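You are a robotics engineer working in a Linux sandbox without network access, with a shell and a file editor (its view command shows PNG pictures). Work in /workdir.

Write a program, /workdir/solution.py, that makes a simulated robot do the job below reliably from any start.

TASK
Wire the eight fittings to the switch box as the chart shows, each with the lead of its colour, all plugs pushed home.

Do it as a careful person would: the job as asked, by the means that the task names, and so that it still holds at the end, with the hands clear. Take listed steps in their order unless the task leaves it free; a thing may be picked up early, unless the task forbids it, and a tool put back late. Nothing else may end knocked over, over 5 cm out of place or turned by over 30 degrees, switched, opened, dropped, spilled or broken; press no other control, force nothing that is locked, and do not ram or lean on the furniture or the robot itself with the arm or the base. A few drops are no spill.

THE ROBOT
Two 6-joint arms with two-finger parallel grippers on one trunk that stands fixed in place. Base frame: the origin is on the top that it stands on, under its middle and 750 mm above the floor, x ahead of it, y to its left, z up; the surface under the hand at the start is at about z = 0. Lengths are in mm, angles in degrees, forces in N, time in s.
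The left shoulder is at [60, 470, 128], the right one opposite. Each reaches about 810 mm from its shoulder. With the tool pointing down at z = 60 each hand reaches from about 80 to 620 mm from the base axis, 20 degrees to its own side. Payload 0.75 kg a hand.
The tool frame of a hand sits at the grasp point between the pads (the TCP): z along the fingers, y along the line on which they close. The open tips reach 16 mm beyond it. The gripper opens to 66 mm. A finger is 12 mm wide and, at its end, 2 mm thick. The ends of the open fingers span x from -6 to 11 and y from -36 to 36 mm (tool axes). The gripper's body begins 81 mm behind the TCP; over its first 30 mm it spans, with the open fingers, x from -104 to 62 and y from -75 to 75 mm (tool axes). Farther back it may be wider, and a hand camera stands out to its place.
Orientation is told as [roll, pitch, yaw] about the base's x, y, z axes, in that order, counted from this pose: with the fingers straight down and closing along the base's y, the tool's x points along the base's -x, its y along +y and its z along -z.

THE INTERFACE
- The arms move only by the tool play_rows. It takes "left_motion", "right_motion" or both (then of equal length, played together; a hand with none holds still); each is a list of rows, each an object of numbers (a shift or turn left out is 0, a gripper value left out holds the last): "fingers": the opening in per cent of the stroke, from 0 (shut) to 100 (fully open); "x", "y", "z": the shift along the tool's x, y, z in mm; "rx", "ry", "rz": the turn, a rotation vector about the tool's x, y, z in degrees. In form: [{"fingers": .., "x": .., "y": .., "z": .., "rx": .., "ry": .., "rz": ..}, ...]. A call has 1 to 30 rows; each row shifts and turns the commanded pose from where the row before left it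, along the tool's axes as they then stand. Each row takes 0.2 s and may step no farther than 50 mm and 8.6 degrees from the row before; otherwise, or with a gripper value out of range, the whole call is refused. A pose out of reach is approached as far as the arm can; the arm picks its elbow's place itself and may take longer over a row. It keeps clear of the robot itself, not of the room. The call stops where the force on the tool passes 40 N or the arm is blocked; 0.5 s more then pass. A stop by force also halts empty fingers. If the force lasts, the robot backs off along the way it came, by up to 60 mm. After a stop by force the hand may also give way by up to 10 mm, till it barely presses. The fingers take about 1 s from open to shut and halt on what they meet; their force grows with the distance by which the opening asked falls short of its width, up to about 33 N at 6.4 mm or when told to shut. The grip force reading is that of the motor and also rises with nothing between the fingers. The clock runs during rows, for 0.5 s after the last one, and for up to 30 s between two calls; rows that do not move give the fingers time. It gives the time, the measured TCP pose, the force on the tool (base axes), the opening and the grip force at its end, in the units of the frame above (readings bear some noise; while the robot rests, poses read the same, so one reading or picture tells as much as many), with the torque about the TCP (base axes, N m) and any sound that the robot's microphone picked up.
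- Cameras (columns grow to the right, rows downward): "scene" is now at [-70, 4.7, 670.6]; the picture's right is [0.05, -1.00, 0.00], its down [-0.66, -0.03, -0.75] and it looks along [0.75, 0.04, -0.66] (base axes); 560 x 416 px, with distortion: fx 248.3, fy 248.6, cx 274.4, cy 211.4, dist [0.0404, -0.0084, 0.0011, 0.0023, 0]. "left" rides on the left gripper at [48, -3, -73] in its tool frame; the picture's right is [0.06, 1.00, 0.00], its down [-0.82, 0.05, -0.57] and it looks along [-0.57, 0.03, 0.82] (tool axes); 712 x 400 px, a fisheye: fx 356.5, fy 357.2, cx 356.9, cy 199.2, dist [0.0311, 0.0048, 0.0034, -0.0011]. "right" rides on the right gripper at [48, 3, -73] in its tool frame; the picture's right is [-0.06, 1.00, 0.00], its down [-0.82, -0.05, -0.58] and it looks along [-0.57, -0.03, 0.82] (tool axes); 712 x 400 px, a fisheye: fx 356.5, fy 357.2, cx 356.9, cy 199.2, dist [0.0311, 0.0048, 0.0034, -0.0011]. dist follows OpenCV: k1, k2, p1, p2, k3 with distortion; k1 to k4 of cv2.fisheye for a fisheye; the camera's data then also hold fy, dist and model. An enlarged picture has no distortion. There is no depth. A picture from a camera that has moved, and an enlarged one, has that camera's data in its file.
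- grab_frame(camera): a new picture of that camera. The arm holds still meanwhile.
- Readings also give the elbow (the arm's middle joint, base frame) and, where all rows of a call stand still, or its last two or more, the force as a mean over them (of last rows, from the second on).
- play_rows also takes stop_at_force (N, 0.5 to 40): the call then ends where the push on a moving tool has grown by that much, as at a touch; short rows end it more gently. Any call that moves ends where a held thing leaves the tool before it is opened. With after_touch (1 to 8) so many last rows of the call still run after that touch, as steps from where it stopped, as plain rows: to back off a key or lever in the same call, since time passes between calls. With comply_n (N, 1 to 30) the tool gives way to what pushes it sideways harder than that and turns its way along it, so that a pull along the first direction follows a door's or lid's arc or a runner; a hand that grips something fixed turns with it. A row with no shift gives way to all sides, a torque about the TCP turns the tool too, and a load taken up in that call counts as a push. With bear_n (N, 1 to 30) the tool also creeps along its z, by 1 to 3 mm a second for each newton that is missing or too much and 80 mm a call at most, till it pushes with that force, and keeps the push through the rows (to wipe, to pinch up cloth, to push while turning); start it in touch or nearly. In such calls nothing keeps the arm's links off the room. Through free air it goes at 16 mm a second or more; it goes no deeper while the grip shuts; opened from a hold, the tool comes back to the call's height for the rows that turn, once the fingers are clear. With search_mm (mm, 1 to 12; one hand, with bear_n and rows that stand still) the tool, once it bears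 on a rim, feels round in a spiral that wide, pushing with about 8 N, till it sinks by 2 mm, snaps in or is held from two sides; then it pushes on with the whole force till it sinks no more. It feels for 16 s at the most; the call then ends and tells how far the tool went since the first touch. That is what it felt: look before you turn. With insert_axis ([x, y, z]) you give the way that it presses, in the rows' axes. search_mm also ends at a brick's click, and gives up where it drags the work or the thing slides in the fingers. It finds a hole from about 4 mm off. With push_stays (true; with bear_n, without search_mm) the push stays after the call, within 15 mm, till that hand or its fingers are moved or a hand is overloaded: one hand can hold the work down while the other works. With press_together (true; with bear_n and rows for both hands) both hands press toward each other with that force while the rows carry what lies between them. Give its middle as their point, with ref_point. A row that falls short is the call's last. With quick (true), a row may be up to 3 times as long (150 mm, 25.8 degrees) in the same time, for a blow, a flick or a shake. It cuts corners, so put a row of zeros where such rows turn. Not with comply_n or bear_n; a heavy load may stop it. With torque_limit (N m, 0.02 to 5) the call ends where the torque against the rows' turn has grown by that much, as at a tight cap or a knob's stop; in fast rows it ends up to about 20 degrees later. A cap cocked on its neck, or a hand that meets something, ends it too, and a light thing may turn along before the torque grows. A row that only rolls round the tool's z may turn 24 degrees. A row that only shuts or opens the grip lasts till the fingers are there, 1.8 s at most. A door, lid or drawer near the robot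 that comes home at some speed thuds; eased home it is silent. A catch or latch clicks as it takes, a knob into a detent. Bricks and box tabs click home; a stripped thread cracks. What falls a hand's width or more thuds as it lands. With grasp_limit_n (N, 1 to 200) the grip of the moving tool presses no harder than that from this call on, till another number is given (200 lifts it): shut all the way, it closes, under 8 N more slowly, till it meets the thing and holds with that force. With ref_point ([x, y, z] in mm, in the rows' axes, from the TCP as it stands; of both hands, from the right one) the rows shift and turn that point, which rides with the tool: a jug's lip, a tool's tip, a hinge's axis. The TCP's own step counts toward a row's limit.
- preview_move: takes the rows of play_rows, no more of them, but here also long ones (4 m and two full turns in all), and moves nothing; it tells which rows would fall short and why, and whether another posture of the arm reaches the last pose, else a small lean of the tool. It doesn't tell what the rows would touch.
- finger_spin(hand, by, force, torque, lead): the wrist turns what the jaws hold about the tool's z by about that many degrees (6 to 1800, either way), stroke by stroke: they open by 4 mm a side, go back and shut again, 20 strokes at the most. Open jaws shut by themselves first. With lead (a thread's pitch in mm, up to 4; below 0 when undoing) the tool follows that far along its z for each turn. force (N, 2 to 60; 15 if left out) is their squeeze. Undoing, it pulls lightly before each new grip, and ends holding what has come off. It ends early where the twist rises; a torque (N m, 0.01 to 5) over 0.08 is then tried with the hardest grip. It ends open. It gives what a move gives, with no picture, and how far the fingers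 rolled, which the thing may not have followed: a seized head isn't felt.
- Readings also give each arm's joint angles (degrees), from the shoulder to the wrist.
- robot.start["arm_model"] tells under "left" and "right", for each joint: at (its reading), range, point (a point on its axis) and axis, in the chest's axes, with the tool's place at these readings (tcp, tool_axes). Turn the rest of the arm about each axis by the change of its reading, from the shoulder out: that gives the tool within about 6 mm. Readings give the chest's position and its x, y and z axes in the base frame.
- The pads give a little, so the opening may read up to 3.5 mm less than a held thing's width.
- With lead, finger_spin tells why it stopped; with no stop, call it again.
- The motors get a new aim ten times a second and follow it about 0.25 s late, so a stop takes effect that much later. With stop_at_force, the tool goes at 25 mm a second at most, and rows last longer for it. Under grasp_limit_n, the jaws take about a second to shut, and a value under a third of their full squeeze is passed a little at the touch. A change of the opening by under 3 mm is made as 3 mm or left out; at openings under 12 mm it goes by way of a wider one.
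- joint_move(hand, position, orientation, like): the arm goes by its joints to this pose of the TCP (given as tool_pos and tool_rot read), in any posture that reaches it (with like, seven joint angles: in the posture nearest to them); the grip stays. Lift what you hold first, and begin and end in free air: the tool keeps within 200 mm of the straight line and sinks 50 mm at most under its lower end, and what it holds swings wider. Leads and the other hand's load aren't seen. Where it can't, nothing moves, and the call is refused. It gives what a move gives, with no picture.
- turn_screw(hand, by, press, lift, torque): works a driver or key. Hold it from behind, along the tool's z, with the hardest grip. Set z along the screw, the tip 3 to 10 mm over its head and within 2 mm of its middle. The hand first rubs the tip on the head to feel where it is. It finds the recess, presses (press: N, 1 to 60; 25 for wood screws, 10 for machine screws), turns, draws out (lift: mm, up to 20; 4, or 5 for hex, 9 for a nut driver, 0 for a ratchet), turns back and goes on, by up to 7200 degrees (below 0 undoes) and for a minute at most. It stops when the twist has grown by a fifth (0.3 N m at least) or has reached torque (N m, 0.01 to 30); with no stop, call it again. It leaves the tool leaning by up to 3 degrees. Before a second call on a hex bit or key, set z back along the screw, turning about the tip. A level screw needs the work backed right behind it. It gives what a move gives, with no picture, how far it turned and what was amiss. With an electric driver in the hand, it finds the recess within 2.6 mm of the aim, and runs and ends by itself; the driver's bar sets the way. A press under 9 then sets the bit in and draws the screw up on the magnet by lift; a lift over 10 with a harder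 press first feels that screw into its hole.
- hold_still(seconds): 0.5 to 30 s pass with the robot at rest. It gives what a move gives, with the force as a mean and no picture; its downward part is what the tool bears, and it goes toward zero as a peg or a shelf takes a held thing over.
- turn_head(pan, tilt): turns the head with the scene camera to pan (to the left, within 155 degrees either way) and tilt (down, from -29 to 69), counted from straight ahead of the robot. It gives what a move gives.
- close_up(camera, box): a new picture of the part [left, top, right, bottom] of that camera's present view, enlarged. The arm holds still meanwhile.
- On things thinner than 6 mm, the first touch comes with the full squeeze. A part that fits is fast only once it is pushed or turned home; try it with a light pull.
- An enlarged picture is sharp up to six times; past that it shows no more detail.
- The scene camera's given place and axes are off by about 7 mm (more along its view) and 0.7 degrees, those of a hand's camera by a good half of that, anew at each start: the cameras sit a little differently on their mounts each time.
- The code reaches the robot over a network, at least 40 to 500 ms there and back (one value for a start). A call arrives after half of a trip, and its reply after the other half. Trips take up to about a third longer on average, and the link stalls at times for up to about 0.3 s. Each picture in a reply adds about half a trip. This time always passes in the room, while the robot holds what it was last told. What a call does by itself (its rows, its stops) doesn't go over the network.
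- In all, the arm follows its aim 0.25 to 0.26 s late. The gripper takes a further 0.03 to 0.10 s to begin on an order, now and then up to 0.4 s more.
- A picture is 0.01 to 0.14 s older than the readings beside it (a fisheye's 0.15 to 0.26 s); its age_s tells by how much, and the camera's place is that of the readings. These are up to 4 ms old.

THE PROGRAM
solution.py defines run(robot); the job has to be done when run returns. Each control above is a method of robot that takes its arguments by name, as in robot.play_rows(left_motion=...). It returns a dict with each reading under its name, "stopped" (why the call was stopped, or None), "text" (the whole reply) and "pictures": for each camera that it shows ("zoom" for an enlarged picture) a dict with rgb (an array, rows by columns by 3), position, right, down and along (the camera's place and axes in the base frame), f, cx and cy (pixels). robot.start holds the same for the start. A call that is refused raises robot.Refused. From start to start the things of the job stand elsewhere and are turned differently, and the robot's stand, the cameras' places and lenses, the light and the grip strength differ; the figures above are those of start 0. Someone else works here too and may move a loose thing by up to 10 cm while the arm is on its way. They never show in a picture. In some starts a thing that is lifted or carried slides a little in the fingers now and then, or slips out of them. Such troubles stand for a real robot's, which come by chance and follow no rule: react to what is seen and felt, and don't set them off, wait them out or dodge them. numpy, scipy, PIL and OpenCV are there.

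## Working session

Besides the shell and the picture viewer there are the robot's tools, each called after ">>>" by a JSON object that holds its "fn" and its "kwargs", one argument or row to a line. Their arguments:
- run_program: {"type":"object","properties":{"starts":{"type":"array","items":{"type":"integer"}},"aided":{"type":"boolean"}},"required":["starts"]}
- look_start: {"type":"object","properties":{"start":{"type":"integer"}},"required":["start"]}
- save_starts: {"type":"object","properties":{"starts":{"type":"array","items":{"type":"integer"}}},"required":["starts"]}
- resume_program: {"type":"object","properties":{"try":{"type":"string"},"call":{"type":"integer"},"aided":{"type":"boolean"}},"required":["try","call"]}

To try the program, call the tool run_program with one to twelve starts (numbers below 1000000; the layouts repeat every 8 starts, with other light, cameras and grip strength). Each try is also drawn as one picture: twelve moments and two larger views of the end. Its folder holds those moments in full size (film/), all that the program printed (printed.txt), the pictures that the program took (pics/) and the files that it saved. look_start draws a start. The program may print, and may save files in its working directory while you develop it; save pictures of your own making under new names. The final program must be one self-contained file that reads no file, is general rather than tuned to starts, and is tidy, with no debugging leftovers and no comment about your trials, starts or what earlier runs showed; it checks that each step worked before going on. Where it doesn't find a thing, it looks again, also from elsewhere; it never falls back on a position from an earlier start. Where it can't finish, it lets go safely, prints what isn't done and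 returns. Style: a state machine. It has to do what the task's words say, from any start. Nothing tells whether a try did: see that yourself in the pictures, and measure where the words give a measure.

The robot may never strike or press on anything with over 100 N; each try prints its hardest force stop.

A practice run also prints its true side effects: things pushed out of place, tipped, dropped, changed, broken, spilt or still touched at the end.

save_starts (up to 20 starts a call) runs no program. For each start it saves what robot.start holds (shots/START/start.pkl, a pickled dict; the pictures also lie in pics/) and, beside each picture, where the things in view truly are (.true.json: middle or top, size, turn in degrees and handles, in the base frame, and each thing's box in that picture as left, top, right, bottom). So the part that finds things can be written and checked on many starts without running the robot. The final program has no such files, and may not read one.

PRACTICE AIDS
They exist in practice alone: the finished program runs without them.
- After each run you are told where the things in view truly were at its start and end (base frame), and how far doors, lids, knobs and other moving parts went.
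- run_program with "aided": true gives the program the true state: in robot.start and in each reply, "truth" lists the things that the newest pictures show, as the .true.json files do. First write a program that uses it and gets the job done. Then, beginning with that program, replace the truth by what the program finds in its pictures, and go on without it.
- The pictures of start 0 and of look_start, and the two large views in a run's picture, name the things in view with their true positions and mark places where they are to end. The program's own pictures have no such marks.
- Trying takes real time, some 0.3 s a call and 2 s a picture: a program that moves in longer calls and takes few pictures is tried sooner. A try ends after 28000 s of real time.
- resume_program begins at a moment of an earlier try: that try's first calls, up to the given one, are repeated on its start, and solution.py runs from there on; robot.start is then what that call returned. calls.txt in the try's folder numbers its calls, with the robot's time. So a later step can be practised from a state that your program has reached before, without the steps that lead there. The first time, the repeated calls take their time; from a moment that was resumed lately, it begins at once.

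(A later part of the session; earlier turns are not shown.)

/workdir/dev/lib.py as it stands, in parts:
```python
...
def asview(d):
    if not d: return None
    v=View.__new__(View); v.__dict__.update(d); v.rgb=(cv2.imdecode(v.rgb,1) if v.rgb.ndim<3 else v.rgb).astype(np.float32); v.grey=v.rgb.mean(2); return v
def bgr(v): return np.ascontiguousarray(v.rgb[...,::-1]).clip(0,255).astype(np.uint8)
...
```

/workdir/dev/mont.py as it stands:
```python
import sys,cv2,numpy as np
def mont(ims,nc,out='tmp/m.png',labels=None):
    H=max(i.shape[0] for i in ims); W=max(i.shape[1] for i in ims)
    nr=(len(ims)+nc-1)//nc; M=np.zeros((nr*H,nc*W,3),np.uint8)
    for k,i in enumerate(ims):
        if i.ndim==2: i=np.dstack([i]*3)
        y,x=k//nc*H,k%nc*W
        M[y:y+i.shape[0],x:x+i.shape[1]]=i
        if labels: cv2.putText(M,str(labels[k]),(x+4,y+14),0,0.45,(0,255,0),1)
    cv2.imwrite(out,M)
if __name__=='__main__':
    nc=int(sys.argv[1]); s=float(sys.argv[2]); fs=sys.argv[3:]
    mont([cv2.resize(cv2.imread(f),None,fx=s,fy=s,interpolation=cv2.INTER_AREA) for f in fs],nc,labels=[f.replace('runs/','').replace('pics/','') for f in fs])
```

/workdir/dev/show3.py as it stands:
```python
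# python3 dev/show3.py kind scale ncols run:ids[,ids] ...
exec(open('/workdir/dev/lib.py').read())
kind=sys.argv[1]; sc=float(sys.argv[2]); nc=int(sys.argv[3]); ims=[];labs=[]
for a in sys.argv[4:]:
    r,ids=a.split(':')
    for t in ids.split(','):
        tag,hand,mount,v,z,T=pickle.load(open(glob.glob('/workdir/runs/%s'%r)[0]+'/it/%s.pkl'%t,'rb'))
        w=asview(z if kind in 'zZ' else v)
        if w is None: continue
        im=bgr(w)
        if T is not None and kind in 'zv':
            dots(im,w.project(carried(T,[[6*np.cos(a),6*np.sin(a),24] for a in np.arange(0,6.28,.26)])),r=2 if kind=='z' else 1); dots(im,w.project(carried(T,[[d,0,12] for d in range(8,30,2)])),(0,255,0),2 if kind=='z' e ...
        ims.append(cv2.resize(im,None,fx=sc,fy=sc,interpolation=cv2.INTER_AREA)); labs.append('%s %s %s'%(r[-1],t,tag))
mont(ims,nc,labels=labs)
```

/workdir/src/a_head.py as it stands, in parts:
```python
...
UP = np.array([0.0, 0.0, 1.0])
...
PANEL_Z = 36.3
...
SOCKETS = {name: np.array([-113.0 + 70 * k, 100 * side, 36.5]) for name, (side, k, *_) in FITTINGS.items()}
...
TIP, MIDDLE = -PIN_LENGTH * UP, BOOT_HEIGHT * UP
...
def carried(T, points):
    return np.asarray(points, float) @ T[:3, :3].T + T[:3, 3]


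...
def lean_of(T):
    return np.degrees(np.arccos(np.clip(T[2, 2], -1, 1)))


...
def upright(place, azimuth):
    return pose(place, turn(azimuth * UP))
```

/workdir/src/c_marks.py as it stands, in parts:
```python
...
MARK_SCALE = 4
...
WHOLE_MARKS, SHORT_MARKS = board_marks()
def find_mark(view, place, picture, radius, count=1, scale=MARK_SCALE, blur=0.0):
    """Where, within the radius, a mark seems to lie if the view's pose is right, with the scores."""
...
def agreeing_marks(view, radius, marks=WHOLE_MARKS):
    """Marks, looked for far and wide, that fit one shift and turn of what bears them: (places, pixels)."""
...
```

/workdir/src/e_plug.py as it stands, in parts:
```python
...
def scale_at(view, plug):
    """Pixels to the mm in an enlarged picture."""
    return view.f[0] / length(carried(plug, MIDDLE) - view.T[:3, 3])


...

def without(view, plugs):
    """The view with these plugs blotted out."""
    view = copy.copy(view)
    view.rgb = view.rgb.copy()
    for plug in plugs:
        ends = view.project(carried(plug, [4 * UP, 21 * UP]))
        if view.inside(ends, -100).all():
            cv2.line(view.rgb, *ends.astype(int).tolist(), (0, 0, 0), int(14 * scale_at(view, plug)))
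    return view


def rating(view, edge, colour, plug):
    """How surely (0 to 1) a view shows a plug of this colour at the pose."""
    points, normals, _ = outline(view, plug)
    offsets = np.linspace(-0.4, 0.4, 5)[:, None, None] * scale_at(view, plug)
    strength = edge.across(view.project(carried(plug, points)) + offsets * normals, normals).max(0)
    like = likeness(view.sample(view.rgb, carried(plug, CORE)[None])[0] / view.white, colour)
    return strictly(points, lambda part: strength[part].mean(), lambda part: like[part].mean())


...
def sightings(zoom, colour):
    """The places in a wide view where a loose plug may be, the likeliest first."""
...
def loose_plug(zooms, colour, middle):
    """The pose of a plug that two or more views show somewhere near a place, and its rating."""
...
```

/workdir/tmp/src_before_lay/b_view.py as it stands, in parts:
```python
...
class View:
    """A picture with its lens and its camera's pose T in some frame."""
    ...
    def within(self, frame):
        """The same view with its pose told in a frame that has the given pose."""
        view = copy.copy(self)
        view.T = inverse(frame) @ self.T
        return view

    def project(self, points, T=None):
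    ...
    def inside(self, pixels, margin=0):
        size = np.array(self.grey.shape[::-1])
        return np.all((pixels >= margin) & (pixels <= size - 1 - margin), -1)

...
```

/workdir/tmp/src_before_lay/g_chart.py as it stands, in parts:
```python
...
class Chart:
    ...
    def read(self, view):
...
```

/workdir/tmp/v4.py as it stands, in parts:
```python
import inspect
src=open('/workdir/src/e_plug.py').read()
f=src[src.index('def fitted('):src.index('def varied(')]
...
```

```bash
cd /workdir; for r in runs/028_*; do python3 dev/story.py $(basename $r) | grep -i "search\|TOW" | sed "s/^/$(basename $r | cut -c10-) /" | cut -c1-230; done
```

```text
207 239 WHITE STERN LIGHT -> STERN LIGHT left #33 0.93 s(-113,100,37) l1 b112 way0.0[0,180]h15 #34 0.84 h(-110,96,55) l1 b112 h15/1 TOW endSTERN LIGHT b110 l0 ENTER #39 0.80 h(-113,100,36) l0 b111 h15/0 RELEASE #40 0.93 s(-113,100
207 324 WHITE None -> 6 left #42 0.06 l(29,303,38) l149 b114 SEARCH #46 0.83 l(-67,391,14) l89 b-131 !!cannot be taken as it lies @(-76,406,111) 
207 394 WHITE STERN LIGHT -> STERN LIGHT left #48 0.94 s(-113,100,38) l1 b111 way0.0[0,180]h15 #49 0.79 h(-108,93,60) l2 b111 h16/1 TOW endSTERN LIGHT b110 l0 ENTER #55 0.80 h(-112,100,59) l4 b115 h17/0 endSTERN LIGHT b110 l0 ENTE
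207 509 WHITE None -> 6 left #61 0.08 l(38,308,26) l111 b9 SEARCH #65 0.90 l(-67,376,19) l60 b-128 way36.5[40,60]h22 #66 0.80 h(-66,377,34) l59 b-127 h22/39 end(1, 3) b166 l10 STAND #69 0.78 h(-17,235,25) l8 b166 h22/37 RELEASE 
207 648 WHITE None -> 6 left #75 0.39 l(36,65,24) l44 b-175 SEARCH #128 0.90 l(15,190,21) l28 b179 !!cannot be taken as it lies @(12,193,112) 
207 1272 WHITE STERN LIGHT -> STERN LIGHT left #130 0.93 s(-113,100,38) l1 b110 way0.0[0,180]h15 #131 0.83 h(-109,95,60) l2 b110 h16/1 TOW endSTERN LIGHT b110 l0 ENTER #136 0.81 h(-113,100,36) l2 b111 h16/0 RELEASE #137 0.91 s(-11
207 1360 WHITE None -> 6 left #139 0.08 l(-4,312,62) l65 b100 SEARCH #143 0.91 l(-61,384,18) l60 b-120 way38.6[,50,60]h22 #144 0.78 h(-59,384,36) l60 b-119 h22/49 end(1, 2) b146 l0 STAND #147 0.85 h(-52,235,26) l1 b146 h20/49 RELE
207 1502 WHITE None -> 6 left #154 0.35 l(47,46,33) l89 b-179 SEARCH #172 0.84 l(-51,104,46) l65 b112 way38.1[20,-150]h18 #175 0.53 h(-72,98,71) l115 b114 h6/161 end(1, 3) b166 l0 STAND #178 0.85 h(-15,234,33) l1 b166 h19/17 #179 
207 1845 WHITE None -> 6 left #188 0.34 l(34,70,43) l119 b63 SEARCH #239 0.44 l(32,-162,39) l114 b-153 !!is not to be found @(29,-129,94) 
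207 2488 WHITE STERN LIGHT -> STERN LIGHT left #242 0.82 s(-113,100,38) l2 b111 way0.0[0,180]h15 #243 0.82 h(-112,100,52) l2 b111 h15/1 TOW endSTERN LIGHT b110 l0 ENTER #248 0.79 h(-113,100,36) l1 b110 h15/0 RELEASE #249 0.93 s(-1
207 2585 WHITE None -> 6 left #251 0.09 l(30,289,15) l30 b122 SEARCH #254 0.90 l(-64,380,18) l60 b-123 way41.0[40,60]h22 #255 0.75 h(-63,382,34) l59 b-124 h22/39 end(1, 3) b166 l10 STAND #259 0.73 h(-17,234,25) l8 b167 h22/38 RELE
207 2714 WHITE None -> 6 left #265 0.33 l(50,63,40) l103 b153 SEARCH #269 0.95 l(1,138,29) l12 b156 way1.5[-10,-165]h15 #270 0.87 h(1,139,45) l12 b156 h16/10 SLIP:row 11 !!left hand was stopped on its way @(24,43,127) 
207 2818 WHITE None -> 6 left #274 0.27 l(34,67,28) l55 b-1 SEARCH #331 0.31 l(41,176,8) l63 b35 !!is not to be found @(32,189,110) 
207 3510 WHITE STERN LIGHT -> STERN LIGHT left #333 0.81 s(-113,100,38) l2 b110 way0.0[0,180]h15 #334 0.77 h(-116,102,52) l2 b117 h21/2 TOW endSTERN LIGHT b110 l0 ENTER #339 0.77 h(-113,100,36) l1 b110 h21/1 RELEASE #340 0.93 s(-1
207 3637 YELLOW None -> BLOWER left #345 0.24 l(70,181,26) l81 b65 SEARCH #348 0.88 l(66,184,18) l60 b55 !!cannot be taken as it lies @(54,195,113) 
207 3694 YELLOW (1, 4) -> 4 left #350 0.96 s(18,234,26) l7 b53 way0.1[0,180]h15 #351 0.93 h(20,234,42) l7 b51 h17/1 TOW end4 b78 l0 ENTER #356 0.92 h(-30,26,36) l0 b78 h17/1 RELEASE #357 0.97 s(-30,26,37) l0 b78 
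207 3774 YELLOW None -> BLOWER left #359 0.15 l(3,336,25) l94 b145 SEARCH #362 0.77 l(-5,363,20) l62 b-96 way21.8[,-40,150]h17 #363 0.81 h(-7,364,36) l65 b-93 h18/44 endBLOWER b110 l0 ENTER #367 0.88 h(97,100,36) l1 b110 h18/44 RE
207 3884 BLUE (1, 1) -> CAMERA left #374 0.00 l(-107,232,98) l86 b8 SEARCH #378 0.86 l(-160,234,8) l90 b85 way46.5[,80,-90]h23 #379 0.82 h(-158,234,23) l90 b85 h23/80 end(1, 2) b130 l30 STAND #383 0.40 h(-51,233,26) l1 b131 h27/50
207 4108 BLUE None -> 2 left #398 0.28 l(-122,258,12) l25 b-7 SEARCH #401 0.80 l(-162,257,19) l118 b-9 !!cannot be taken as it lies @(-157,275,110) 
207 4168 BLUE CAMERA -> CAMERA left #403 0.95 s(27,100,37) l0 b61 way0.0[0,180]h15 #404 0.91 h(28,98,57) l2 b62 h14/1 TOW endCAMERA b62 l0 ENTER #409 0.91 h(27,100,36) l1 b62 h14/0 RELEASE #410 0.95 s(27,100,37) l1 b62 
207 4248 BLUE None -> 2 left #412 0.21 l(-3,299,45) l111 b-171 SEARCH #416 0.73 l(-5,396,19) l90 b-88 !!cannot be taken as it lies @(-10,399,111) 
207 4326 BLUE CAMERA -> CAMERA left #418 0.96 s(27,100,37) l1 b62 way0.0[0,180]h15 #419 0.95 h(32,97,59) l1 b62 h15/0 TOW endCAMERA b62 l0 ENTER #424 0.92 h(27,100,36) l0 b62 h15/0 RELEASE #425 0.95 s(27,100,37) l0 b62 
207 4422 BLUE None -> 2 left #427 0.26 l(-5,289,29) l129 b-147 SEARCH #431 0.75 l(-18,398,20) l90 b-84 way44.9[,80,75]h23 #432 0.84 h(-15,400,36) l90 b-86 h24/80 end(1, 0) b12 l30 STAND #435 0.82 h(-124,235,29) l11 b12 h24/61 #436
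300 948 PURPLE None -> 1 right #143 0.12 l(-111,-3,32) l94 b-123 SEARCH #146 0.84 l(-79,-86,38) l13 b-65 way1.1[-10,180]h18 #147 0.88 h(-74,-90,56) l15 b-59 h18/11 end1 b-88 l0 ENTER #151 0.92 h(-90,-26,36) l2 b-88 h18/9 RELEASE #
302 739 GREY None -> BOW LIGHT right #111 0.23 l(-96,-164,101) l105 b111 SEARCH #115 0.90 l(-56,-135,22) l20 b-109 way50.7[50,-60]h23 #116 0.82 h(-58,-138,33) l21 b-107 h25/50 end(-1, 4) b-30 l0 STAND #119 0.84 h(17,-235,25) l1 b-
303 180 WHITE STERN LIGHT -> STERN LIGHT left #28 0.93 s(-113,100,37) l1 b110 way0.0[0,180]h15 #29 0.85 h(-109,94,62) l1 b110 h14/0 TOW endSTERN LIGHT b110 l0 ENTER #34 0.83 h(-113,100,36) l1 b110 h14/0 RELEASE #35 0.94 s(-113,100
303 258 WHITE None -> 6 left #37 0.11 l(10,290,20) l25 b-62 SEARCH #41 0.92 l(-66,378,19) l60 b-135 way36.1[40,60]h22 #42 0.80 h(-64,378,34) l60 b-135 h23/40 end(1, 3) b166 l10 STAND #46 0.71 h(-16,235,27) l5 b168 h21/35 RELEASE 
303 381 WHITE None -> 6 left #53 0.49 l(50,85,33) l78 b159 SEARCH #110 0.44 l(100,161,39) l119 b64 !!is not to be found @(114,160,105) 
303 1006 WHITE STERN LIGHT -> STERN LIGHT left #113 0.88 s(-113,101,39) l1 b110 way0.0[0,180]h15 #114 0.80 h(-110,98,54) l1 b110 h16/0 TOW endSTERN LIGHT b110 l0 ENTER #119 0.85 h(-113,100,36) l2 b116 h16/2 RELEASE #120 0.93 s(-11
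303 1098 WHITE None -> 6 left #122 0.06 l(41,310,28) l113 b34 SEARCH #126 0.92 l(-63,382,21) l60 b-135 way37.4[40,60]h22 #127 0.79 h(-59,383,36) l57 b-135 h24/37 end(1, 2) b166 l10 STAND #130 0.78 h(-52,236,26) l7 b166 h24/35 RELE
303 1233 WHITE None -> 6 left #136 0.33 l(48,86,34) l82 b-16 SEARCH #185 0.52 l(103,163,39) l117 b-0 !!is not to be found @(102,170,106) 
303 1806 WHITE STERN LIGHT -> STERN LIGHT left #188 0.85 s(-113,100,38) l2 b116 way0.0[0,180]h15 #189 0.82 h(-108,95,53) l2 b116 h14/2 TOW endSTERN LIGHT b110 l0 ENTER #194 0.88 h(-113,100,36) l0 b111 h14/2 RELEASE #195 0.93 s(-11
303 1891 WHITE None -> 6 left #197 0.06 l(30,289,3) l63 b-96 SEARCH #200 0.93 l(-59,382,20) l60 b-138 way38.3[40,60]h22 #203 0.35 h(-70,397,49) l119 b-142 h2/139 end(1, 3) b166 l0 end(1, 3) b166 l0 STAND #210 0.74 h(-17,234,25) l1
303 2015 WHITE None -> 6 left #217 0.39 l(59,90,20) l37 b93 SEARCH #228 0.94 l(-18,155,48) l11 b137 way0.7[-10,180]h15 #229 0.89 h(-18,155,62) l11 b138 h13/11 SLIP:row 10 !!left hand was stopped on its way @(18,55,125) 
303 2183 WHITE None -> 6 left #232 0.29 l(36,67,24) l72 b97 SEARCH #266 0.87 l(-61,141,45) l61 b111 way45.1[30,-150]h15 !!fingers do not get to  @(-74,127,65) 
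304 109 WHITE None -> STERN LIGHT left #18 0.40 l(-90,124,43) l104 b58 SEARCH #21 0.82 l(-160,100,19) l84 b98 !!LIGHT cannot be taken as it lies @(-160,117,119) 
304 185 WHITE (1, 3) -> 6 left #27 0.94 l(-12,230,32) l91 b171 way32.8[,60,-75]h22 #28 0.79 h(-12,231,48) l90 b173 h23/59 TOW end(1, 3) b171 l10 STAND #32 0.83 h(-19,236,26) l10 b174 h23/60 RELEASE 
304 287 WHITE None -> STERN LIGHT left #34 0.09 l(3,322,62) l54 b-62 SEARCH #46 0.94 l(-132,351,23) l94 b-107 !!LIGHT cannot be taken as it lies @(-136,362,120) 
304 457 WHITE (1, 3) -> 6 left #49 0.89 s(-18,234,27) l18 b164 way1.1[-10,180]h15 #50 0.86 h(-18,234,44) l17 b167 h15/11 TOW end6 b111 l0 ENTER #55 0.85 h(30,26,36) l0 b111 h15/11 RELEASE #56 0.96 s(30,26,37) l0 b111 
304 544 WHITE None -> STERN LIGHT left #58 0.09 l(24,314,22) l121 b-116 SEARCH #62 0.93 l(-93,332,19) l60 b-54 way35.0[60,75]h22 #63 0.76 h(-92,333,34) l61 b-55 h22/61 SLIP:row 6 !!left hand was stopped on its way @(-103,321,124) 
304 1072 RED None -> 8 left #120 0.00 l(109,55,24) l57 b11 SEARCH #124 0.71 l(68,87,22) l30 b116 !!cannot be taken as it lies @(72,102,120) 
304 1145 RED RADIO -> RADIO left #126 0.98 s(-43,100,37) l2 b111 way0.0[0,180]h15 #127 0.88 h(-41,97,55) l1 b111 h14/0 TOW endRADIO b110 l0 ENTER #132 0.92 h(-43,100,36) l1 b111 h14/0 RELEASE #133 0.99 s(-43,100,37) l1 b111 
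304 1231 RED None -> 8 left #135 0.00 l(1,324,30) l136 b88 SEARCH #139 0.86 l(-42,383,19) l61 b-119 way36.2[40,60]h22 #140 0.79 h(-41,385,34) l60 b-123 h23/41 end(1, 7) b166 l10 STAND #144 0.73 h(123,235,27) l6 b168 h23/37 RELEASE
306 681 BROWN (-1, 2) -> 3 right #93 0.90 s(-52,-234,25) l1 b-50 way1.3[-20,170]h15 #94 0.83 h(-51,-233,42) l0 b-51 h14/19 TOW end3 b-80 l0 ENTER #99 0.86 h(-30,-26,36) l1 b-81 h14/19 RELEASE #100 0.97 s(-30,-26,36) l0 b-81 
306 797 BROWN 3 -> 3 right #105 0.97 s(-30,-26,36) l0 b-81 way1.5[-20,160]h15 #106 0.90 h(-26,-21,60) l2 b-82 h13/20 TOW end3 b-80 l0 ENTER #111 0.92 h(-30,-26,36) l1 b-81 h13/20 RELEASE #112 0.97 s(-30,-26,36) l1 b-81 
306 894 BROWN None -> BILGE PUMP right #114 0.29 l(-30,-312,30) l15 b90 SEARCH #117 0.86 l(-30,-359,21) l61 b87 way18.8[40,-30]h17 #118 0.84 h(-25,-358,38) l63 b89 h20/42 endBILGE PUMP b-142 l0 ENTER #122 0.90 h(100,-99,57) l7 b-1
307 393 BLUE CAMERA -> CAMERA left #58 0.92 s(27,100,37) l0 b62 way0.0[0,180]h15 #59 0.93 h(32,97,58) l2 b62 h16/0 TOW endCAMERA b62 l0 ENTER #64 0.98 h(27,100,36) l2 b62 h17/0 RELEASE #65 0.93 s(27,100,37) l1 b62 
307 470 BLUE None -> 2 left #67 0.01 l(-10,312,96) l86 b-28 SEARCH #70 0.85 l(-83,266,19) l60 b-27 way15.0[-30,150]h18 #71 0.94 h(-82,262,36) l59 b-29 h20/27 end2 b86 l0 ENTER #75 0.89 h(-90,26,36) l1 b87 h20/27 RELEASE #77 0.94 s
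307 810 BROWN BILGE PUMP -> BILGE PUMP right #108 0.94 s(96,-100,36) l1 b-119 way1.7[-25,170]h15 #109 0.88 h(103,-96,63) l3 b-119 h13/26 TOW endBILGE PUMP b-118 l0 ENTER #114 0.89 h(97,-100,36) l2 b-119 h13/26 RELEASE #115 0.94 s(
307 891 BROWN None -> 3 right #118 0.33 l(31,-320,37) l153 b-119 SEARCH #121 0.84 l(-31,-371,19) l61 b42 way18.4[-50,-150]h17 #122 0.87 h(-32,-371,37) l55 b50 h19/41 end3 b-86 l0 ENTER #126 0.89 h(-30,-26,36) l1 b-86 h19/41 RELEAS
312 305 YELLOW BLOWER -> BLOWER left #43 0.97 s(97,100,37) l1 b86 way2.3[-20,-150]h15 #44 0.92 h(102,95,68) l2 b91 h14/19 TOW endBLOWER b86 l0 ENTER #49 0.95 h(97,100,36) l2 b86 h14/20 RELEASE #50 0.98 s(97,100,37) l2 b86 
312 395 YELLOW None -> 4 left #52 0.11 l(22,336,26) l156 b146 SEARCH #55 0.87 l(-34,372,20) l61 b-41 way16.4[,-40,150]h17 #56 0.87 h(-34,370,35) l59 b-43 h20/38 end4 b78 l0 ENTER #60 0.86 h(-30,26,36) l1 b79 h20/39 RELEASE #62 0.9
```

```bash
cd /workdir; awk '/\[136\] plug/,/\[163\] sight/' runs/028_start303/log.txt | cut -c1-200 | grep -v "marks\|  go\|move" | head -40; python3 dev/show3.py z 0.6 5 028_start303:143,144,145,146,147,148,149,150,151,152
```

```text
    [136] plug 0.33 [47.9 86.  34.5] [ -0.1 -56.7] loose lean 82 boot -16 col 0.80 PURPLE
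search t 1238.5 WHITE None -> 6 left
    [137] sightings [array([50.6, 90.9, 36.3]), array([-19.5,  98.2,  36.3]), array([-18.3,  87. ,  36.3])]
    [139] plug 0.47 [56.6 92.1 23.4] [-21.1 -27.1] loose lean 37 boot 87 col 0.10 
    [140] plug 0.37 [50.6 75.8 28.9] [ 0.1 54. ] loose lean 70 boot -99 col 0.13 
    [142] plug 0.52 [-18.7  95.3  25.9] [ -0.3 -54.2] loose lean 71 boot 117 col 0.48 GREY
    [143] plug 0.36 [-20.8  93.1  15.9] [  9.3 -49.8] loose lean 62 boot 114 col 0.33 GREY
    [144] sightings [array([-67.2, 125.5,  36.3]), array([-89.6,  76. ,  36.3]), array([-19.6, 102.7,  36.3])]
    [146] plug 0.52 [-89.5 100.7  34.4] [-1.2 55.4] loose lean 75 boot -104 col 0.16 GREY
    [147] plug 0.38 [-85.7 104.6  20.8] [-11.9  38.4] loose lean 45 boot -81 col 0.06 
    [149] plug 0.43 [-94.5  85.6  45.6] [ 15.1 -46.6] loose lean 121 boot 50 col 0.15 
    [150] plug 0.36 [-89.8  84.8  27.9] [ -0.5 -55.1] loose lean 74 boot 130 col 0.07 
    [151] sightings [array([-20.1, -94.7,  36.3]), array([  50.8, -103.6,   36.3])]
    [153] plug 0.40 [ -19.8 -106.4   34.1] [ 0.4 57.3] loose lean 88 boot -178 col 0.10 
    [154] plug 0.41 [-18.9 -99.3  46.5] [ 0.7 49.2] loose lean 121 boot 128 col 0.02 
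    [156] plug 0.39 [ 53.4 -89.2  28.1] [-13.9  46.5] loose lean 58 boot -128 col 0.05 
    [157] plug 0.40 [ 50.5 -88.6  47.2] [ 3.1 47.1] loose lean 124 boot 143 col 0.02 
    [158] sightings [array([50. , 89.6, 36.3]), array([50.6, 89.5, 36.3]), array([120.3,  86.8,  36.3])]
    [159] sightings [array([120.2, -89.4,  36.3])]
    [161] plug 0.42 [ 102.7 -112.6   37.6] [ 51.9 -19. ] loose lean 105 boot 68 col 0.03 
    [162] plug 0.30 [124.2 -76.7  12.5] [-9.2 -5.2] loose lean 11 boot -75 col 0.26 GREY
    [163] sightings [array([-70.4, 125.5,  36.3])]
```

View /workdir/tmp/m.png

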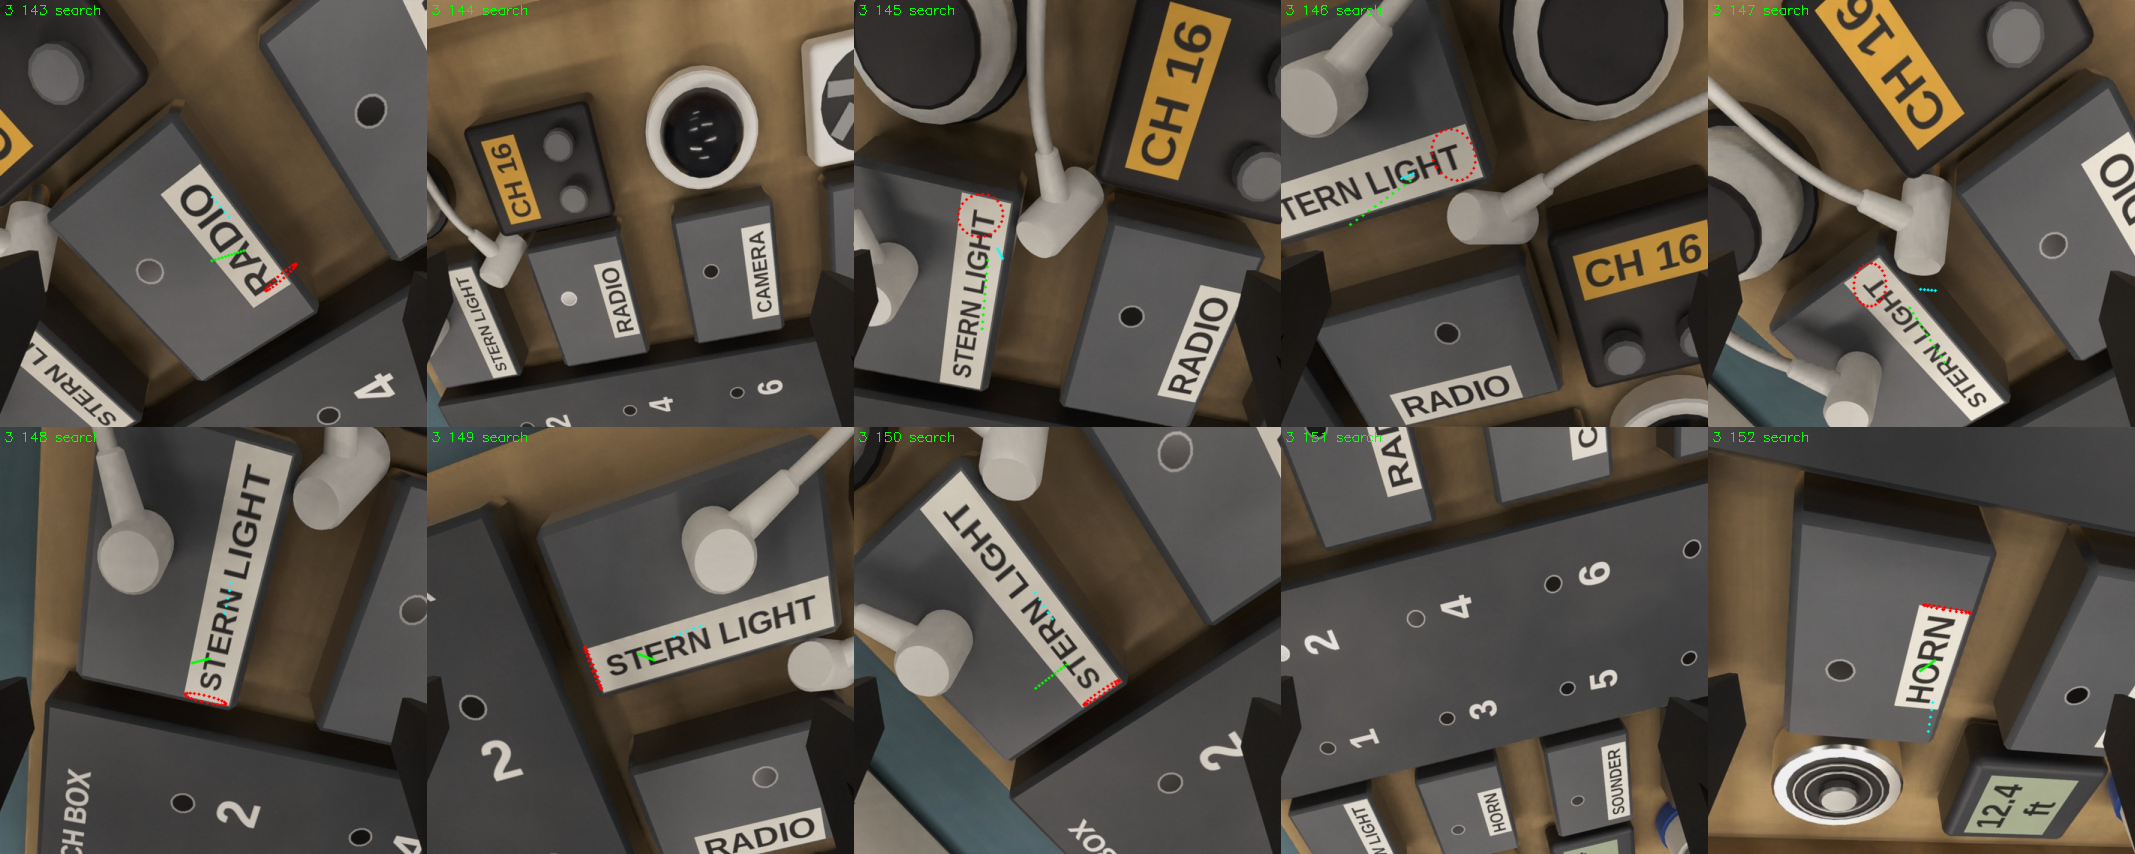

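```bash
cd /workdir; python3 - <<'E'
import re
p='src/e_plug.py'; s=open(p).read()
old=s[s.index('def without(view, plugs):'):s.index('def rating(')]
new='''def without(view, plugs):
    """The view with these plugs blotted out, and the board's marks where nothing covers them."""
    view = copy.copy(view)
    view.rgb = view.rgb.copy()
    for place, picture in SHORT_MARKS:
        for seen, score in find_mark(view, place, picture, 2):
            if score > 0.85:
                corners = seen + [[1, 1, 0], [1, -1, 0], [-1, -1, 0], [-1, 1, 0]] * np.r_[picture.shape, 0] / (2 * MARK_SCALE) * 1.03
                cv2.fillConvexPoly(view.rgb, view.project(corners).round().astype(np.int32), (0, 0, 0))
    for plug in plugs:
        ends = view.project(carried(plug, [4 * UP, 21 * UP]))
        if view.inside(ends, -100).all():
            cv2.line(view.rgb, *ends.astype(int).tolist(), (0, 0, 0), int(14 * scale_at(view, plug)))
    return view


'''
open(p,'w').write(s.replace(old,new))
E
cat > dev/t_sight.py <<'E'
exec(open('/workdir/dev/lib.py').read())
def load(r,t):
    tag,hand,mount,v,z,T=pickle.load(open('/workdir/runs/%s/it/%s.pkl'%(r,t),'rb')); return asview(z)
P=[upright(SOCKETS['STERN LIGHT'],110)]
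ims=[]
for r,t in (('028_start303',58),('028_start303',80),('028_start303',144),('028_start303',163),('028_start303',65),('028_start207',304),('028_start303',145),('028_start303',146),('028_start303',147),('028_start303',96)):
    z=load(r,t); print(t,['%.2f'%s for p,pic in SHORT_MARKS for _,s in find_mark(z,p,pic,2)])
    ims.append(cv2.resize(bgr(without(z,P)),None,fx=.55,fy=.55,interpolation=cv2.INTER_AREA))
mont(ims,5)
E
python3 dev/t_sight.py
```

```text
58 ['0.40', '0.80', '0.96', '0.95', '0.96', '0.96', '0.97', '0.93', '0.95', '0.96']
80 ['0.96', '0.97', '0.97', '0.96', '0.40', '0.02', '0.94']
144 ['0.96', '0.97', '0.91', '0.96', '0.96', '0.97', '0.95', '0.97', '0.78', '0.95', '0.96']
163 ['0.97', '0.96', '0.98', '0.97', '0.93']
65 ['0.79', '0.56', '0.31', '0.96', '0.96', '0.83', '0.98', '0.97', '0.96', '0.52', '0.72', '0.96', '0.94', '0.93', '0.93', '0.95', '0.94', '0.92', '0.96', '0.19']
304 ['0.96', '0.95', '0.90', '0.66', '0.72', '0.35', '0.93']
145 ['0.94', '0.95', '0.95', '0.98', '0.94']
146 ['0.96', '0.94', '0.97', '0.95']
147 ['0.95', '0.96', '0.94', '0.72']
96 ['0.85', '0.96', '0.94']
```

View /workdir/tmp/m.png

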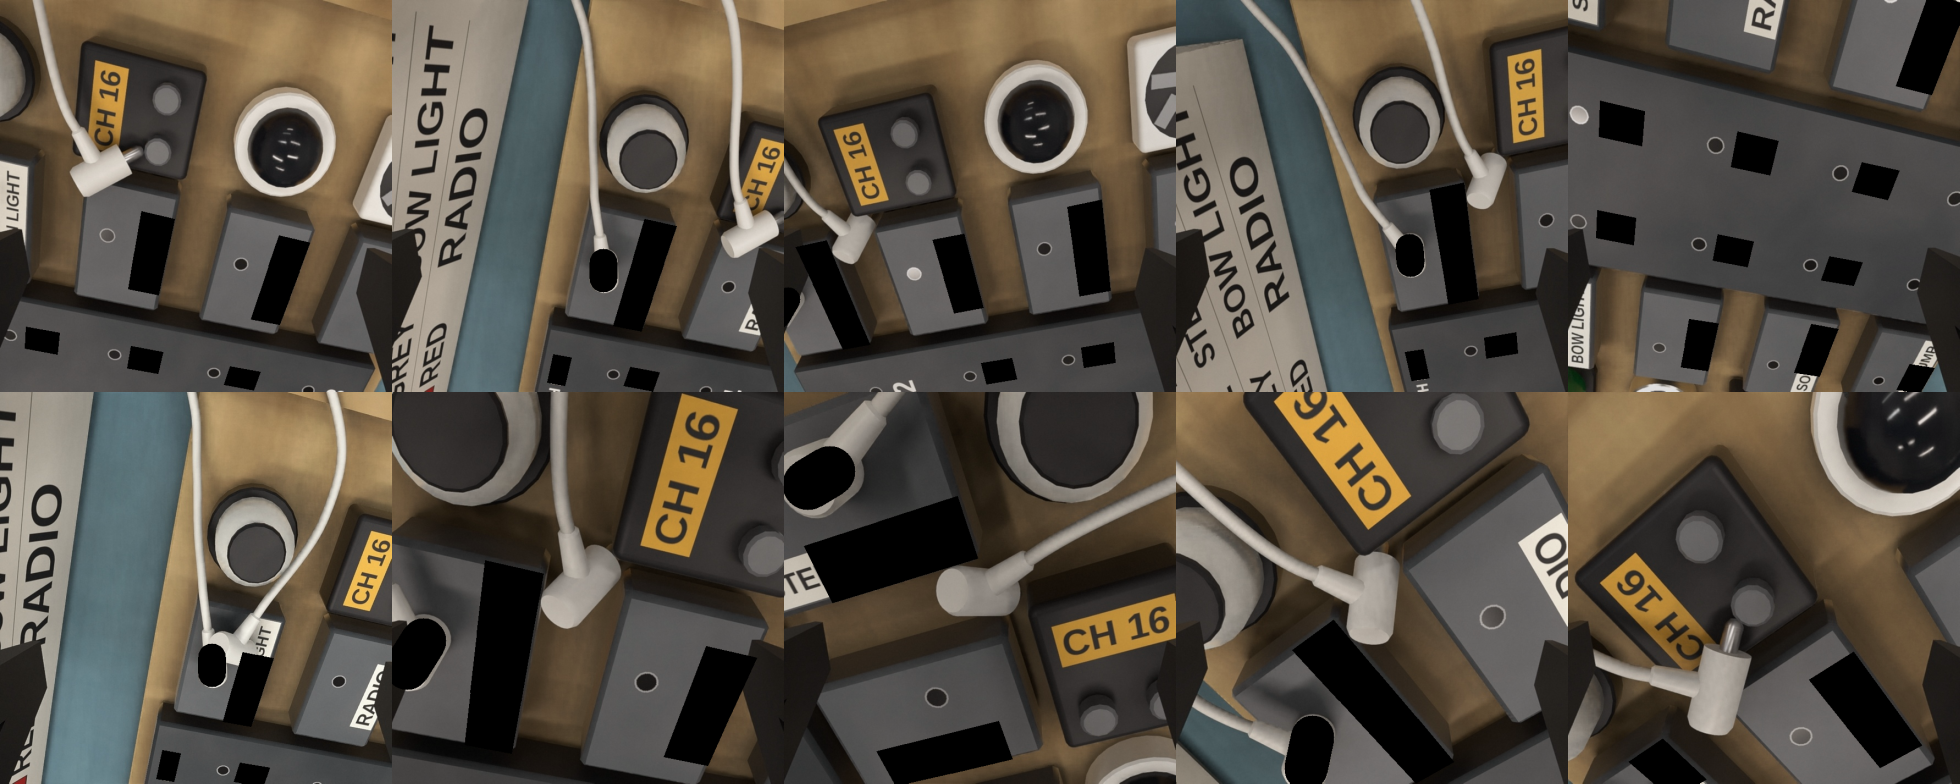

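```bash
cd /workdir; cat > dev/t_sight.py <<'E'
exec(open('/workdir/dev/lib.py').read())
def load(r,t):
    tag,hand,mount,v,z,T=pickle.load(open('/workdir/runs/%s/it/%s.pkl'%(r,t),'rb')); return without(asview(z),P)
P=[upright(SOCKETS['STERN LIGHT'],110)]
if sys.argv[1]=='w':
  for r,t in (('028_start303',58),('028_start303',80),('028_start303',144),('028_start303',163),('028_start207',304),('028_start207',200),('028_start207',224),('028_start207',232)):
    print(r,t,sightings(load(r,t),'WHITE')[:3])
else:
  for r,ts,m in (('028_start303',(145,146),(-67,125,36)),('028_start303',(145,146,147),(-67,125,36)),('028_start303',(94,95),(-24,143,36)),('028_start303',(94,95,96),(-24,143,36)),('028_start303',(105,106,107),(86,188,36))):
    T,s=loose_plug([load(r,t) for t in ts],'WHITE',np.array(m,float)); print(r,ts,'%.2f'%s,carried(T,MIDDLE),lean_of(T))
E
(python3 dev/t_sight.py w > tmp/w.txt &  python3 dev/t_sight.py c; wait; cat tmp/w.txt); cat dev/t_loose.py
```

```text
028_start303 (145, 146) 0.83 [-70.14 123.36  30.21] 41.07997396825791
028_start303 (145, 146, 147) 0.82 [-70.15 123.3   30.25] 40.62289111460554
028_start303 (94, 95) 0.80 [-48.07 136.27  49.13] 102.38478127090823
028_start303 (94, 95, 96) 0.81 [-48.29 135.7   49.12] 73.59692238376066
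028_start303 (105, 106, 107) 0.51 [100.8  167.44  34.7 ] 119.7666629341647
028_start303 58 [array([-49.82, 131.13,  36.3 ])]
028_start303 80 [array([-198.72,   38.1 ,   36.3 ]), array([-42.84, 130.81,  36.3 ]), array([-209.63,  166.7 ,   36.3 ])]
028_start303 144 [array([-67.24, 125.51,  36.3 ])]
028_start303 163 [array([-70.41, 125.55,  36.3 ])]
028_start207 304 [array([-19.41,  80.83,  36.3 ]), array([-196.93,  188.02,   36.3 ]), array([-195.81,   93.15,   36.3 ])]
028_start207 200 [array([-41.26,  92.54,  36.3 ]), array([ 79.17, 146.15,  36.3 ]), array([44.63, 34.58, 36.3 ])]
028_start207 224 [array([-19.3 ,  81.14,  36.3 ]), array([-198.23,   20.64,   36.3 ]), array([-193.29,  179.67,   36.3 ])]
028_start207 232 [array([ 89.07, 156.83,  36.3 ]), array([ 22.64, 188.01,  36.3 ]), array([-56.9 , 147.37,  36.3 ])]
__name__='x'; exec(open('/workdir/dev/t_plug.py').read())
ims=[]
for run,ids,mid in (('022_start16',(66,67),(97,-95,45)),('022_start16',(66,68),(97,-95,45)),('022_start16',(167,168),(-122,-235,40)),('022_start16',(167,169),(-122,-235,40)),('022_start9',(48,49),(-30,235,45))):
    L,col,wh=items(run); Z=[]
    for i in ids:
        tag,hand,mount,v,z,T=L[i]; z=asview(z); z.white=wh[mount[1,3]>0]; Z.append(z)
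    t=time.time(); P,s=loose_plug(Z,col[ids[0]][0],np.array(mid,float)); print(ids,'%.2f'%s,P[:3,3],'lean %.0f'%lean_of(P),'boot',P[:3,0],'%.1fs'%(time.time()-t))
    ims+=[draw(z,P,300,lab='%.2f'%s) for z in Z]
mont(ims,5)
```

```bash
cd /workdir; python3 - <<'E'
import json,glob
f=sorted(glob.glob('shots/0/pics/*scene*.true.json'))[0]
d=json.load(open(f))
print(type(d), (d.keys() if isinstance(d,dict) else len(d)))
L=d if isinstance(d,list) else d.get('things',d)
for t in L[:40]: print(str(t)[:220])
E
cat dev/x8.py; cat dev/x6.py
```

```text
<class 'dict'> dict_keys(['time_s', 'things'])
{'name': 'grey lead', 'centre': [551.0, -233.0, 21.0], 'corners': [[567.0, -156.0, 36.0], [532.0, -156.0, 36.0], [537.0, -302.0, 14.0], [566.0, -299.0, 14.0]], 'top_z': 36.0, 'box': [327, 227, 371, 242]}
{'name': 'grey plug', 'centre': [567.0, -143.0, 31.0], 'size': [27.0, 14.0, 34.0], 'yaw': -89.0, 'tilt': 0, 'foot_top_z': [15.0, 48.0], 'box': [319, 225, 327, 232]}
{'name': 'grey plug', 'centre': [532.0, -144.0, 31.0], 'size': [27.0, 14.0, 34.0], 'yaw': -89.0, 'tilt': 0, 'foot_top_z': [15.0, 48.0], 'box': [320, 231, 326, 239]}
{'name': 'orange lead', 'centre': [412.0, -235.0, 21.0], 'corners': [[427.0, -158.0, 36.0], [392.0, -159.0, 36.0], [400.0, -301.0, 14.0], [425.0, -300.0, 14.0]], 'top_z': 36.0, 'box': [334, 260, 383, 278]}
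{'name': 'orange plug', 'centre': [427.0, -146.0, 31.0], 'size': [27.0, 14.0, 34.0], 'yaw': -89.0, 'tilt': 0, 'foot_top_z': [15.0, 48.0], 'box': [324, 256, 334, 265]}
{'name': 'orange plug', 'centre': [392.0, -146.0, 31.0], 'size': [27.0, 14.0, 34.0], 'yaw': -89.0, 'tilt': 0, 'foot_top_z': [15.0, 48.0], 'box': [326, 266, 335, 274]}
{'name': 'purple lead', 'centre': [621.0, -232.0, 21.0], 'corners': [[637.0, -155.0, 36.0], [602.0, -155.0, 36.0], [610.0, -297.0, 14.0], [635.0, -297.0, 14.0]], 'top_z': 36.0}
{'name': 'purple plug', 'centre': [637.0, -142.0, 31.0], 'size': [27.0, 14.0, 34.0], 'yaw': -89.0, 'tilt': 0, 'foot_top_z': [15.0, 48.0]}
{'name': 'purple plug', 'centre': [602.0, -143.0, 31.0], 'size': [27.0, 14.0, 34.0], 'yaw': -89.0, 'tilt': 0, 'foot_top_z': [15.0, 48.0]}
{'name': 'brown lead', 'centre': [481.0, -234.0, 21.0], 'corners': [[497.0, -157.0, 36.0], [462.0, -158.0, 36.0], [472.0, -297.0, 14.0], [499.0, -296.0, 14.0]], 'top_z': 36.0, 'box': [330, 243, 375, 259]}
{'name': 'brown plug', 'centre': [497.0, -144.0, 31.0], 'size': [27.0, 14.0, 34.0], 'yaw': -89.0, 'tilt': 0, 'foot_top_z': [15.0, 48.0], 'box': [322, 239, 330, 247]}
{'name': 'brown plug', 'centre': [462.0, -145.0, 31.0], 'size': [27.0, 14.0, 34.0], 'yaw': -89.0, 'tilt': 0, 'foot_top_z': [15.0, 48.0], 'box': [322, 247, 332, 255]}
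{'name': 'white lead', 'centre': [470.0, 428.0, 21.0], 'corners': [[478.0, 497.0, 14.0], [453.0, 496.0, 14.0], [454.0, 350.0, 36.0], [489.0, 351.0, 36.0]], 'top_z': 36.0, 'box': [130, 239, 177, 253]}
{'name': 'white plug', 'centre': [489.0, 339.0, 31.0], 'size': [27.0, 14.0, 34.0], 'yaw': 91.0, 'tilt': 0, 'foot_top_z': [15.0, 48.0], 'box': [176, 237, 186, 244]}
{'name': 'white plug', 'centre': [454.0, 338.0, 31.0], 'size': [27.0, 14.0, 34.0], 'yaw': 91.0, 'tilt': 0, 'foot_top_z': [15.0, 48.0], 'box': [173, 245, 182, 252]}
{'name': 'red lead', 'centre': [610.0, 430.0, 21.0], 'corners': [[624.0, 498.0, 14.0], [599.0, 499.0, 14.0], [594.0, 353.0, 36.0], [629.0, 353.0, 36.0]], 'top_z': 36.0, 'box': [149, 214, 186, 224]}

_rel=Job.release
def release(self):
    r=_rel(self)
    if self.plug.partner.home and self.plug.home: overview(self)
    return r
Job.release=release
TEST={}
def test(self):
    if not TEST:
        s=self.robot.start; rng=np.random.default_rng(int(s['pictures']['scene']['rgb'].sum()))
        TEST.update(rng=rng,drop=list(rng.choice(16,2,replace=False)),lost=[int(rng.integers(16))]*int(rng.random()<.34)); say('    TEST',TEST['drop'],TEST['lost'])
    return self.plugs.index(self.plug)
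_car=Job.carry
def carry(self):
    p,a,k=self.plug,self.arm,test(self)
    if k in TEST['drop']:
        TEST['drop'].remove(k)
        end=self.planner(a,p).seating(inverse(self.held),p.goal,p.partner.goal)[1]
        if end is not None:
            h=105 if p.partner.place in SOCKETS else 80; over=a.highest(end@inverse(self.held),h-end[2,3]); up=a.highest(a.hand,h-p.pose[2,3]); f=TEST['rng'].uniform(-.2,1.1)
            a.go(*([a.hand] if f<0 else [up,nudged(up,gap(up,over)*min(f,1))]),pace=20); a.grip(22); a.grip(0); say('    DROP %.1f'%f,carried(a.hand@self.held,MIDDLE).round())
            raise Trouble('dropped')
    return _car(self)
Job.carry=carry
_loc=Job.locate
def locate(self):
    k=test(self)
    if k in TEST['lost']:
        TEST['lost'].remove(k); say('    LOST')
        for a in self.arms.values(): a.base=upright([25,-30,0],3)@a.base
    return _loc(self)
Job.locate=locate
for _n in STATES: _state(_n)
def run(robot): guarded(Job(robot).work)

_rel=Job.release
def release(self):
    r=_rel(self)
    if self.plug.partner.home and self.plug.home: overview(self)
    return r
Job.release=release
for _n in STATES: _state(_n)
def run(robot): guarded(Job(robot).work)
```

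```bash
cd /workdir; tail -30 runs/028_start308/log.txt | cut -c1-160; ls runs/028_start308/pics | tail -12; ls runs/028_start308/pics | wc -l
```

```text
    way right 0.0 [  0.   0. 180.] h 15
    way left none
locate t 762.5 ORANGE (-1, 1) -> HORN right
    LOST
    [112] marks 0 corr [0. 0. 0. 0. 0. 0.]
    [112] plug 0.32 [ -87.2 -234.5   29.4] [14.7 25.6] standing lean 31 boot 43 col 0.86 RED
    [113] marks 0 corr [0. 0. 0. 0. 0. 0.]
    [113] plug 0.26 [ -88.  -233.7   33.7] [-6.8 25.9] standing lean 28 boot -0 col 0.89 RED
    [114] marks 0 corr [0. 0. 0. 0. 0. 0.]
    [114] plug 0.22 [ -86.7 -232.4   32.1] [-10.8  24.2] standing lean 28 boot -1 col 0.56 BROWN
take_bearings t 777.7
    [115] marks 0 corr [0. 0. 0. 0. 0. 0.]
  TROUBLE the board is not where it was
recover t 783.8
find_board t 783.8
  TROUBLE the board is not to be seen
recover t 789.9
find_board t 789.9
  TROUBLE the board is not to be seen
recover t 797.4
find_board t 797.4
  TROUBLE the board is not to be seen
recover t 805.1
find_board t 805.1
  TROUBLE the board is not to be seen
recover t 812.6
find_board t 812.6
  TROUBLE the board is not to be seen
recover t 820.1
finish t 820.1
587_zoom.json
587_zoom.png
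588_zoom.json
588_zoom.png
592_scene.json
592_scene.png
593_zoom.json
593_zoom.png
594_zoom.json
594_zoom.png
595_zoom.json
595_zoom.png
476
```

```bash
cd /workdir; cat > dev/t_board.py <<'E'
exec(open('/workdir/dev/lib.py').read())
import json
def pic(f):
    d=json.load(open(f.replace('.png','.json'))); d['rgb']=cv2.imread(f)[...,::-1]; return View(d)
ims=[]
for n,y in ((593,0),(594,200),(595,-200)):
    v=pic('/workdir/runs/028_start308/pics/%d_zoom.png'%n); m=np.array([480.,y,PANEL_Z]); ims.append(bgr(v))
    print(n,[len(agreeing_marks(v.within(upright(m*[1,1,0],yaw)),170)[0]) for yaw in (0,12,-12,24,-24)])
ims.append(cv2.imread('/workdir/runs/028_start308/pics/592_scene.png'))
mont(ims,2)
E
python3 dev/t_board.py
```

```text
593 [5, 3, 4, 2, 2]
594 [3, 3, 2, 2, 2]
595 [2, 2, 2, 2, 2]
```

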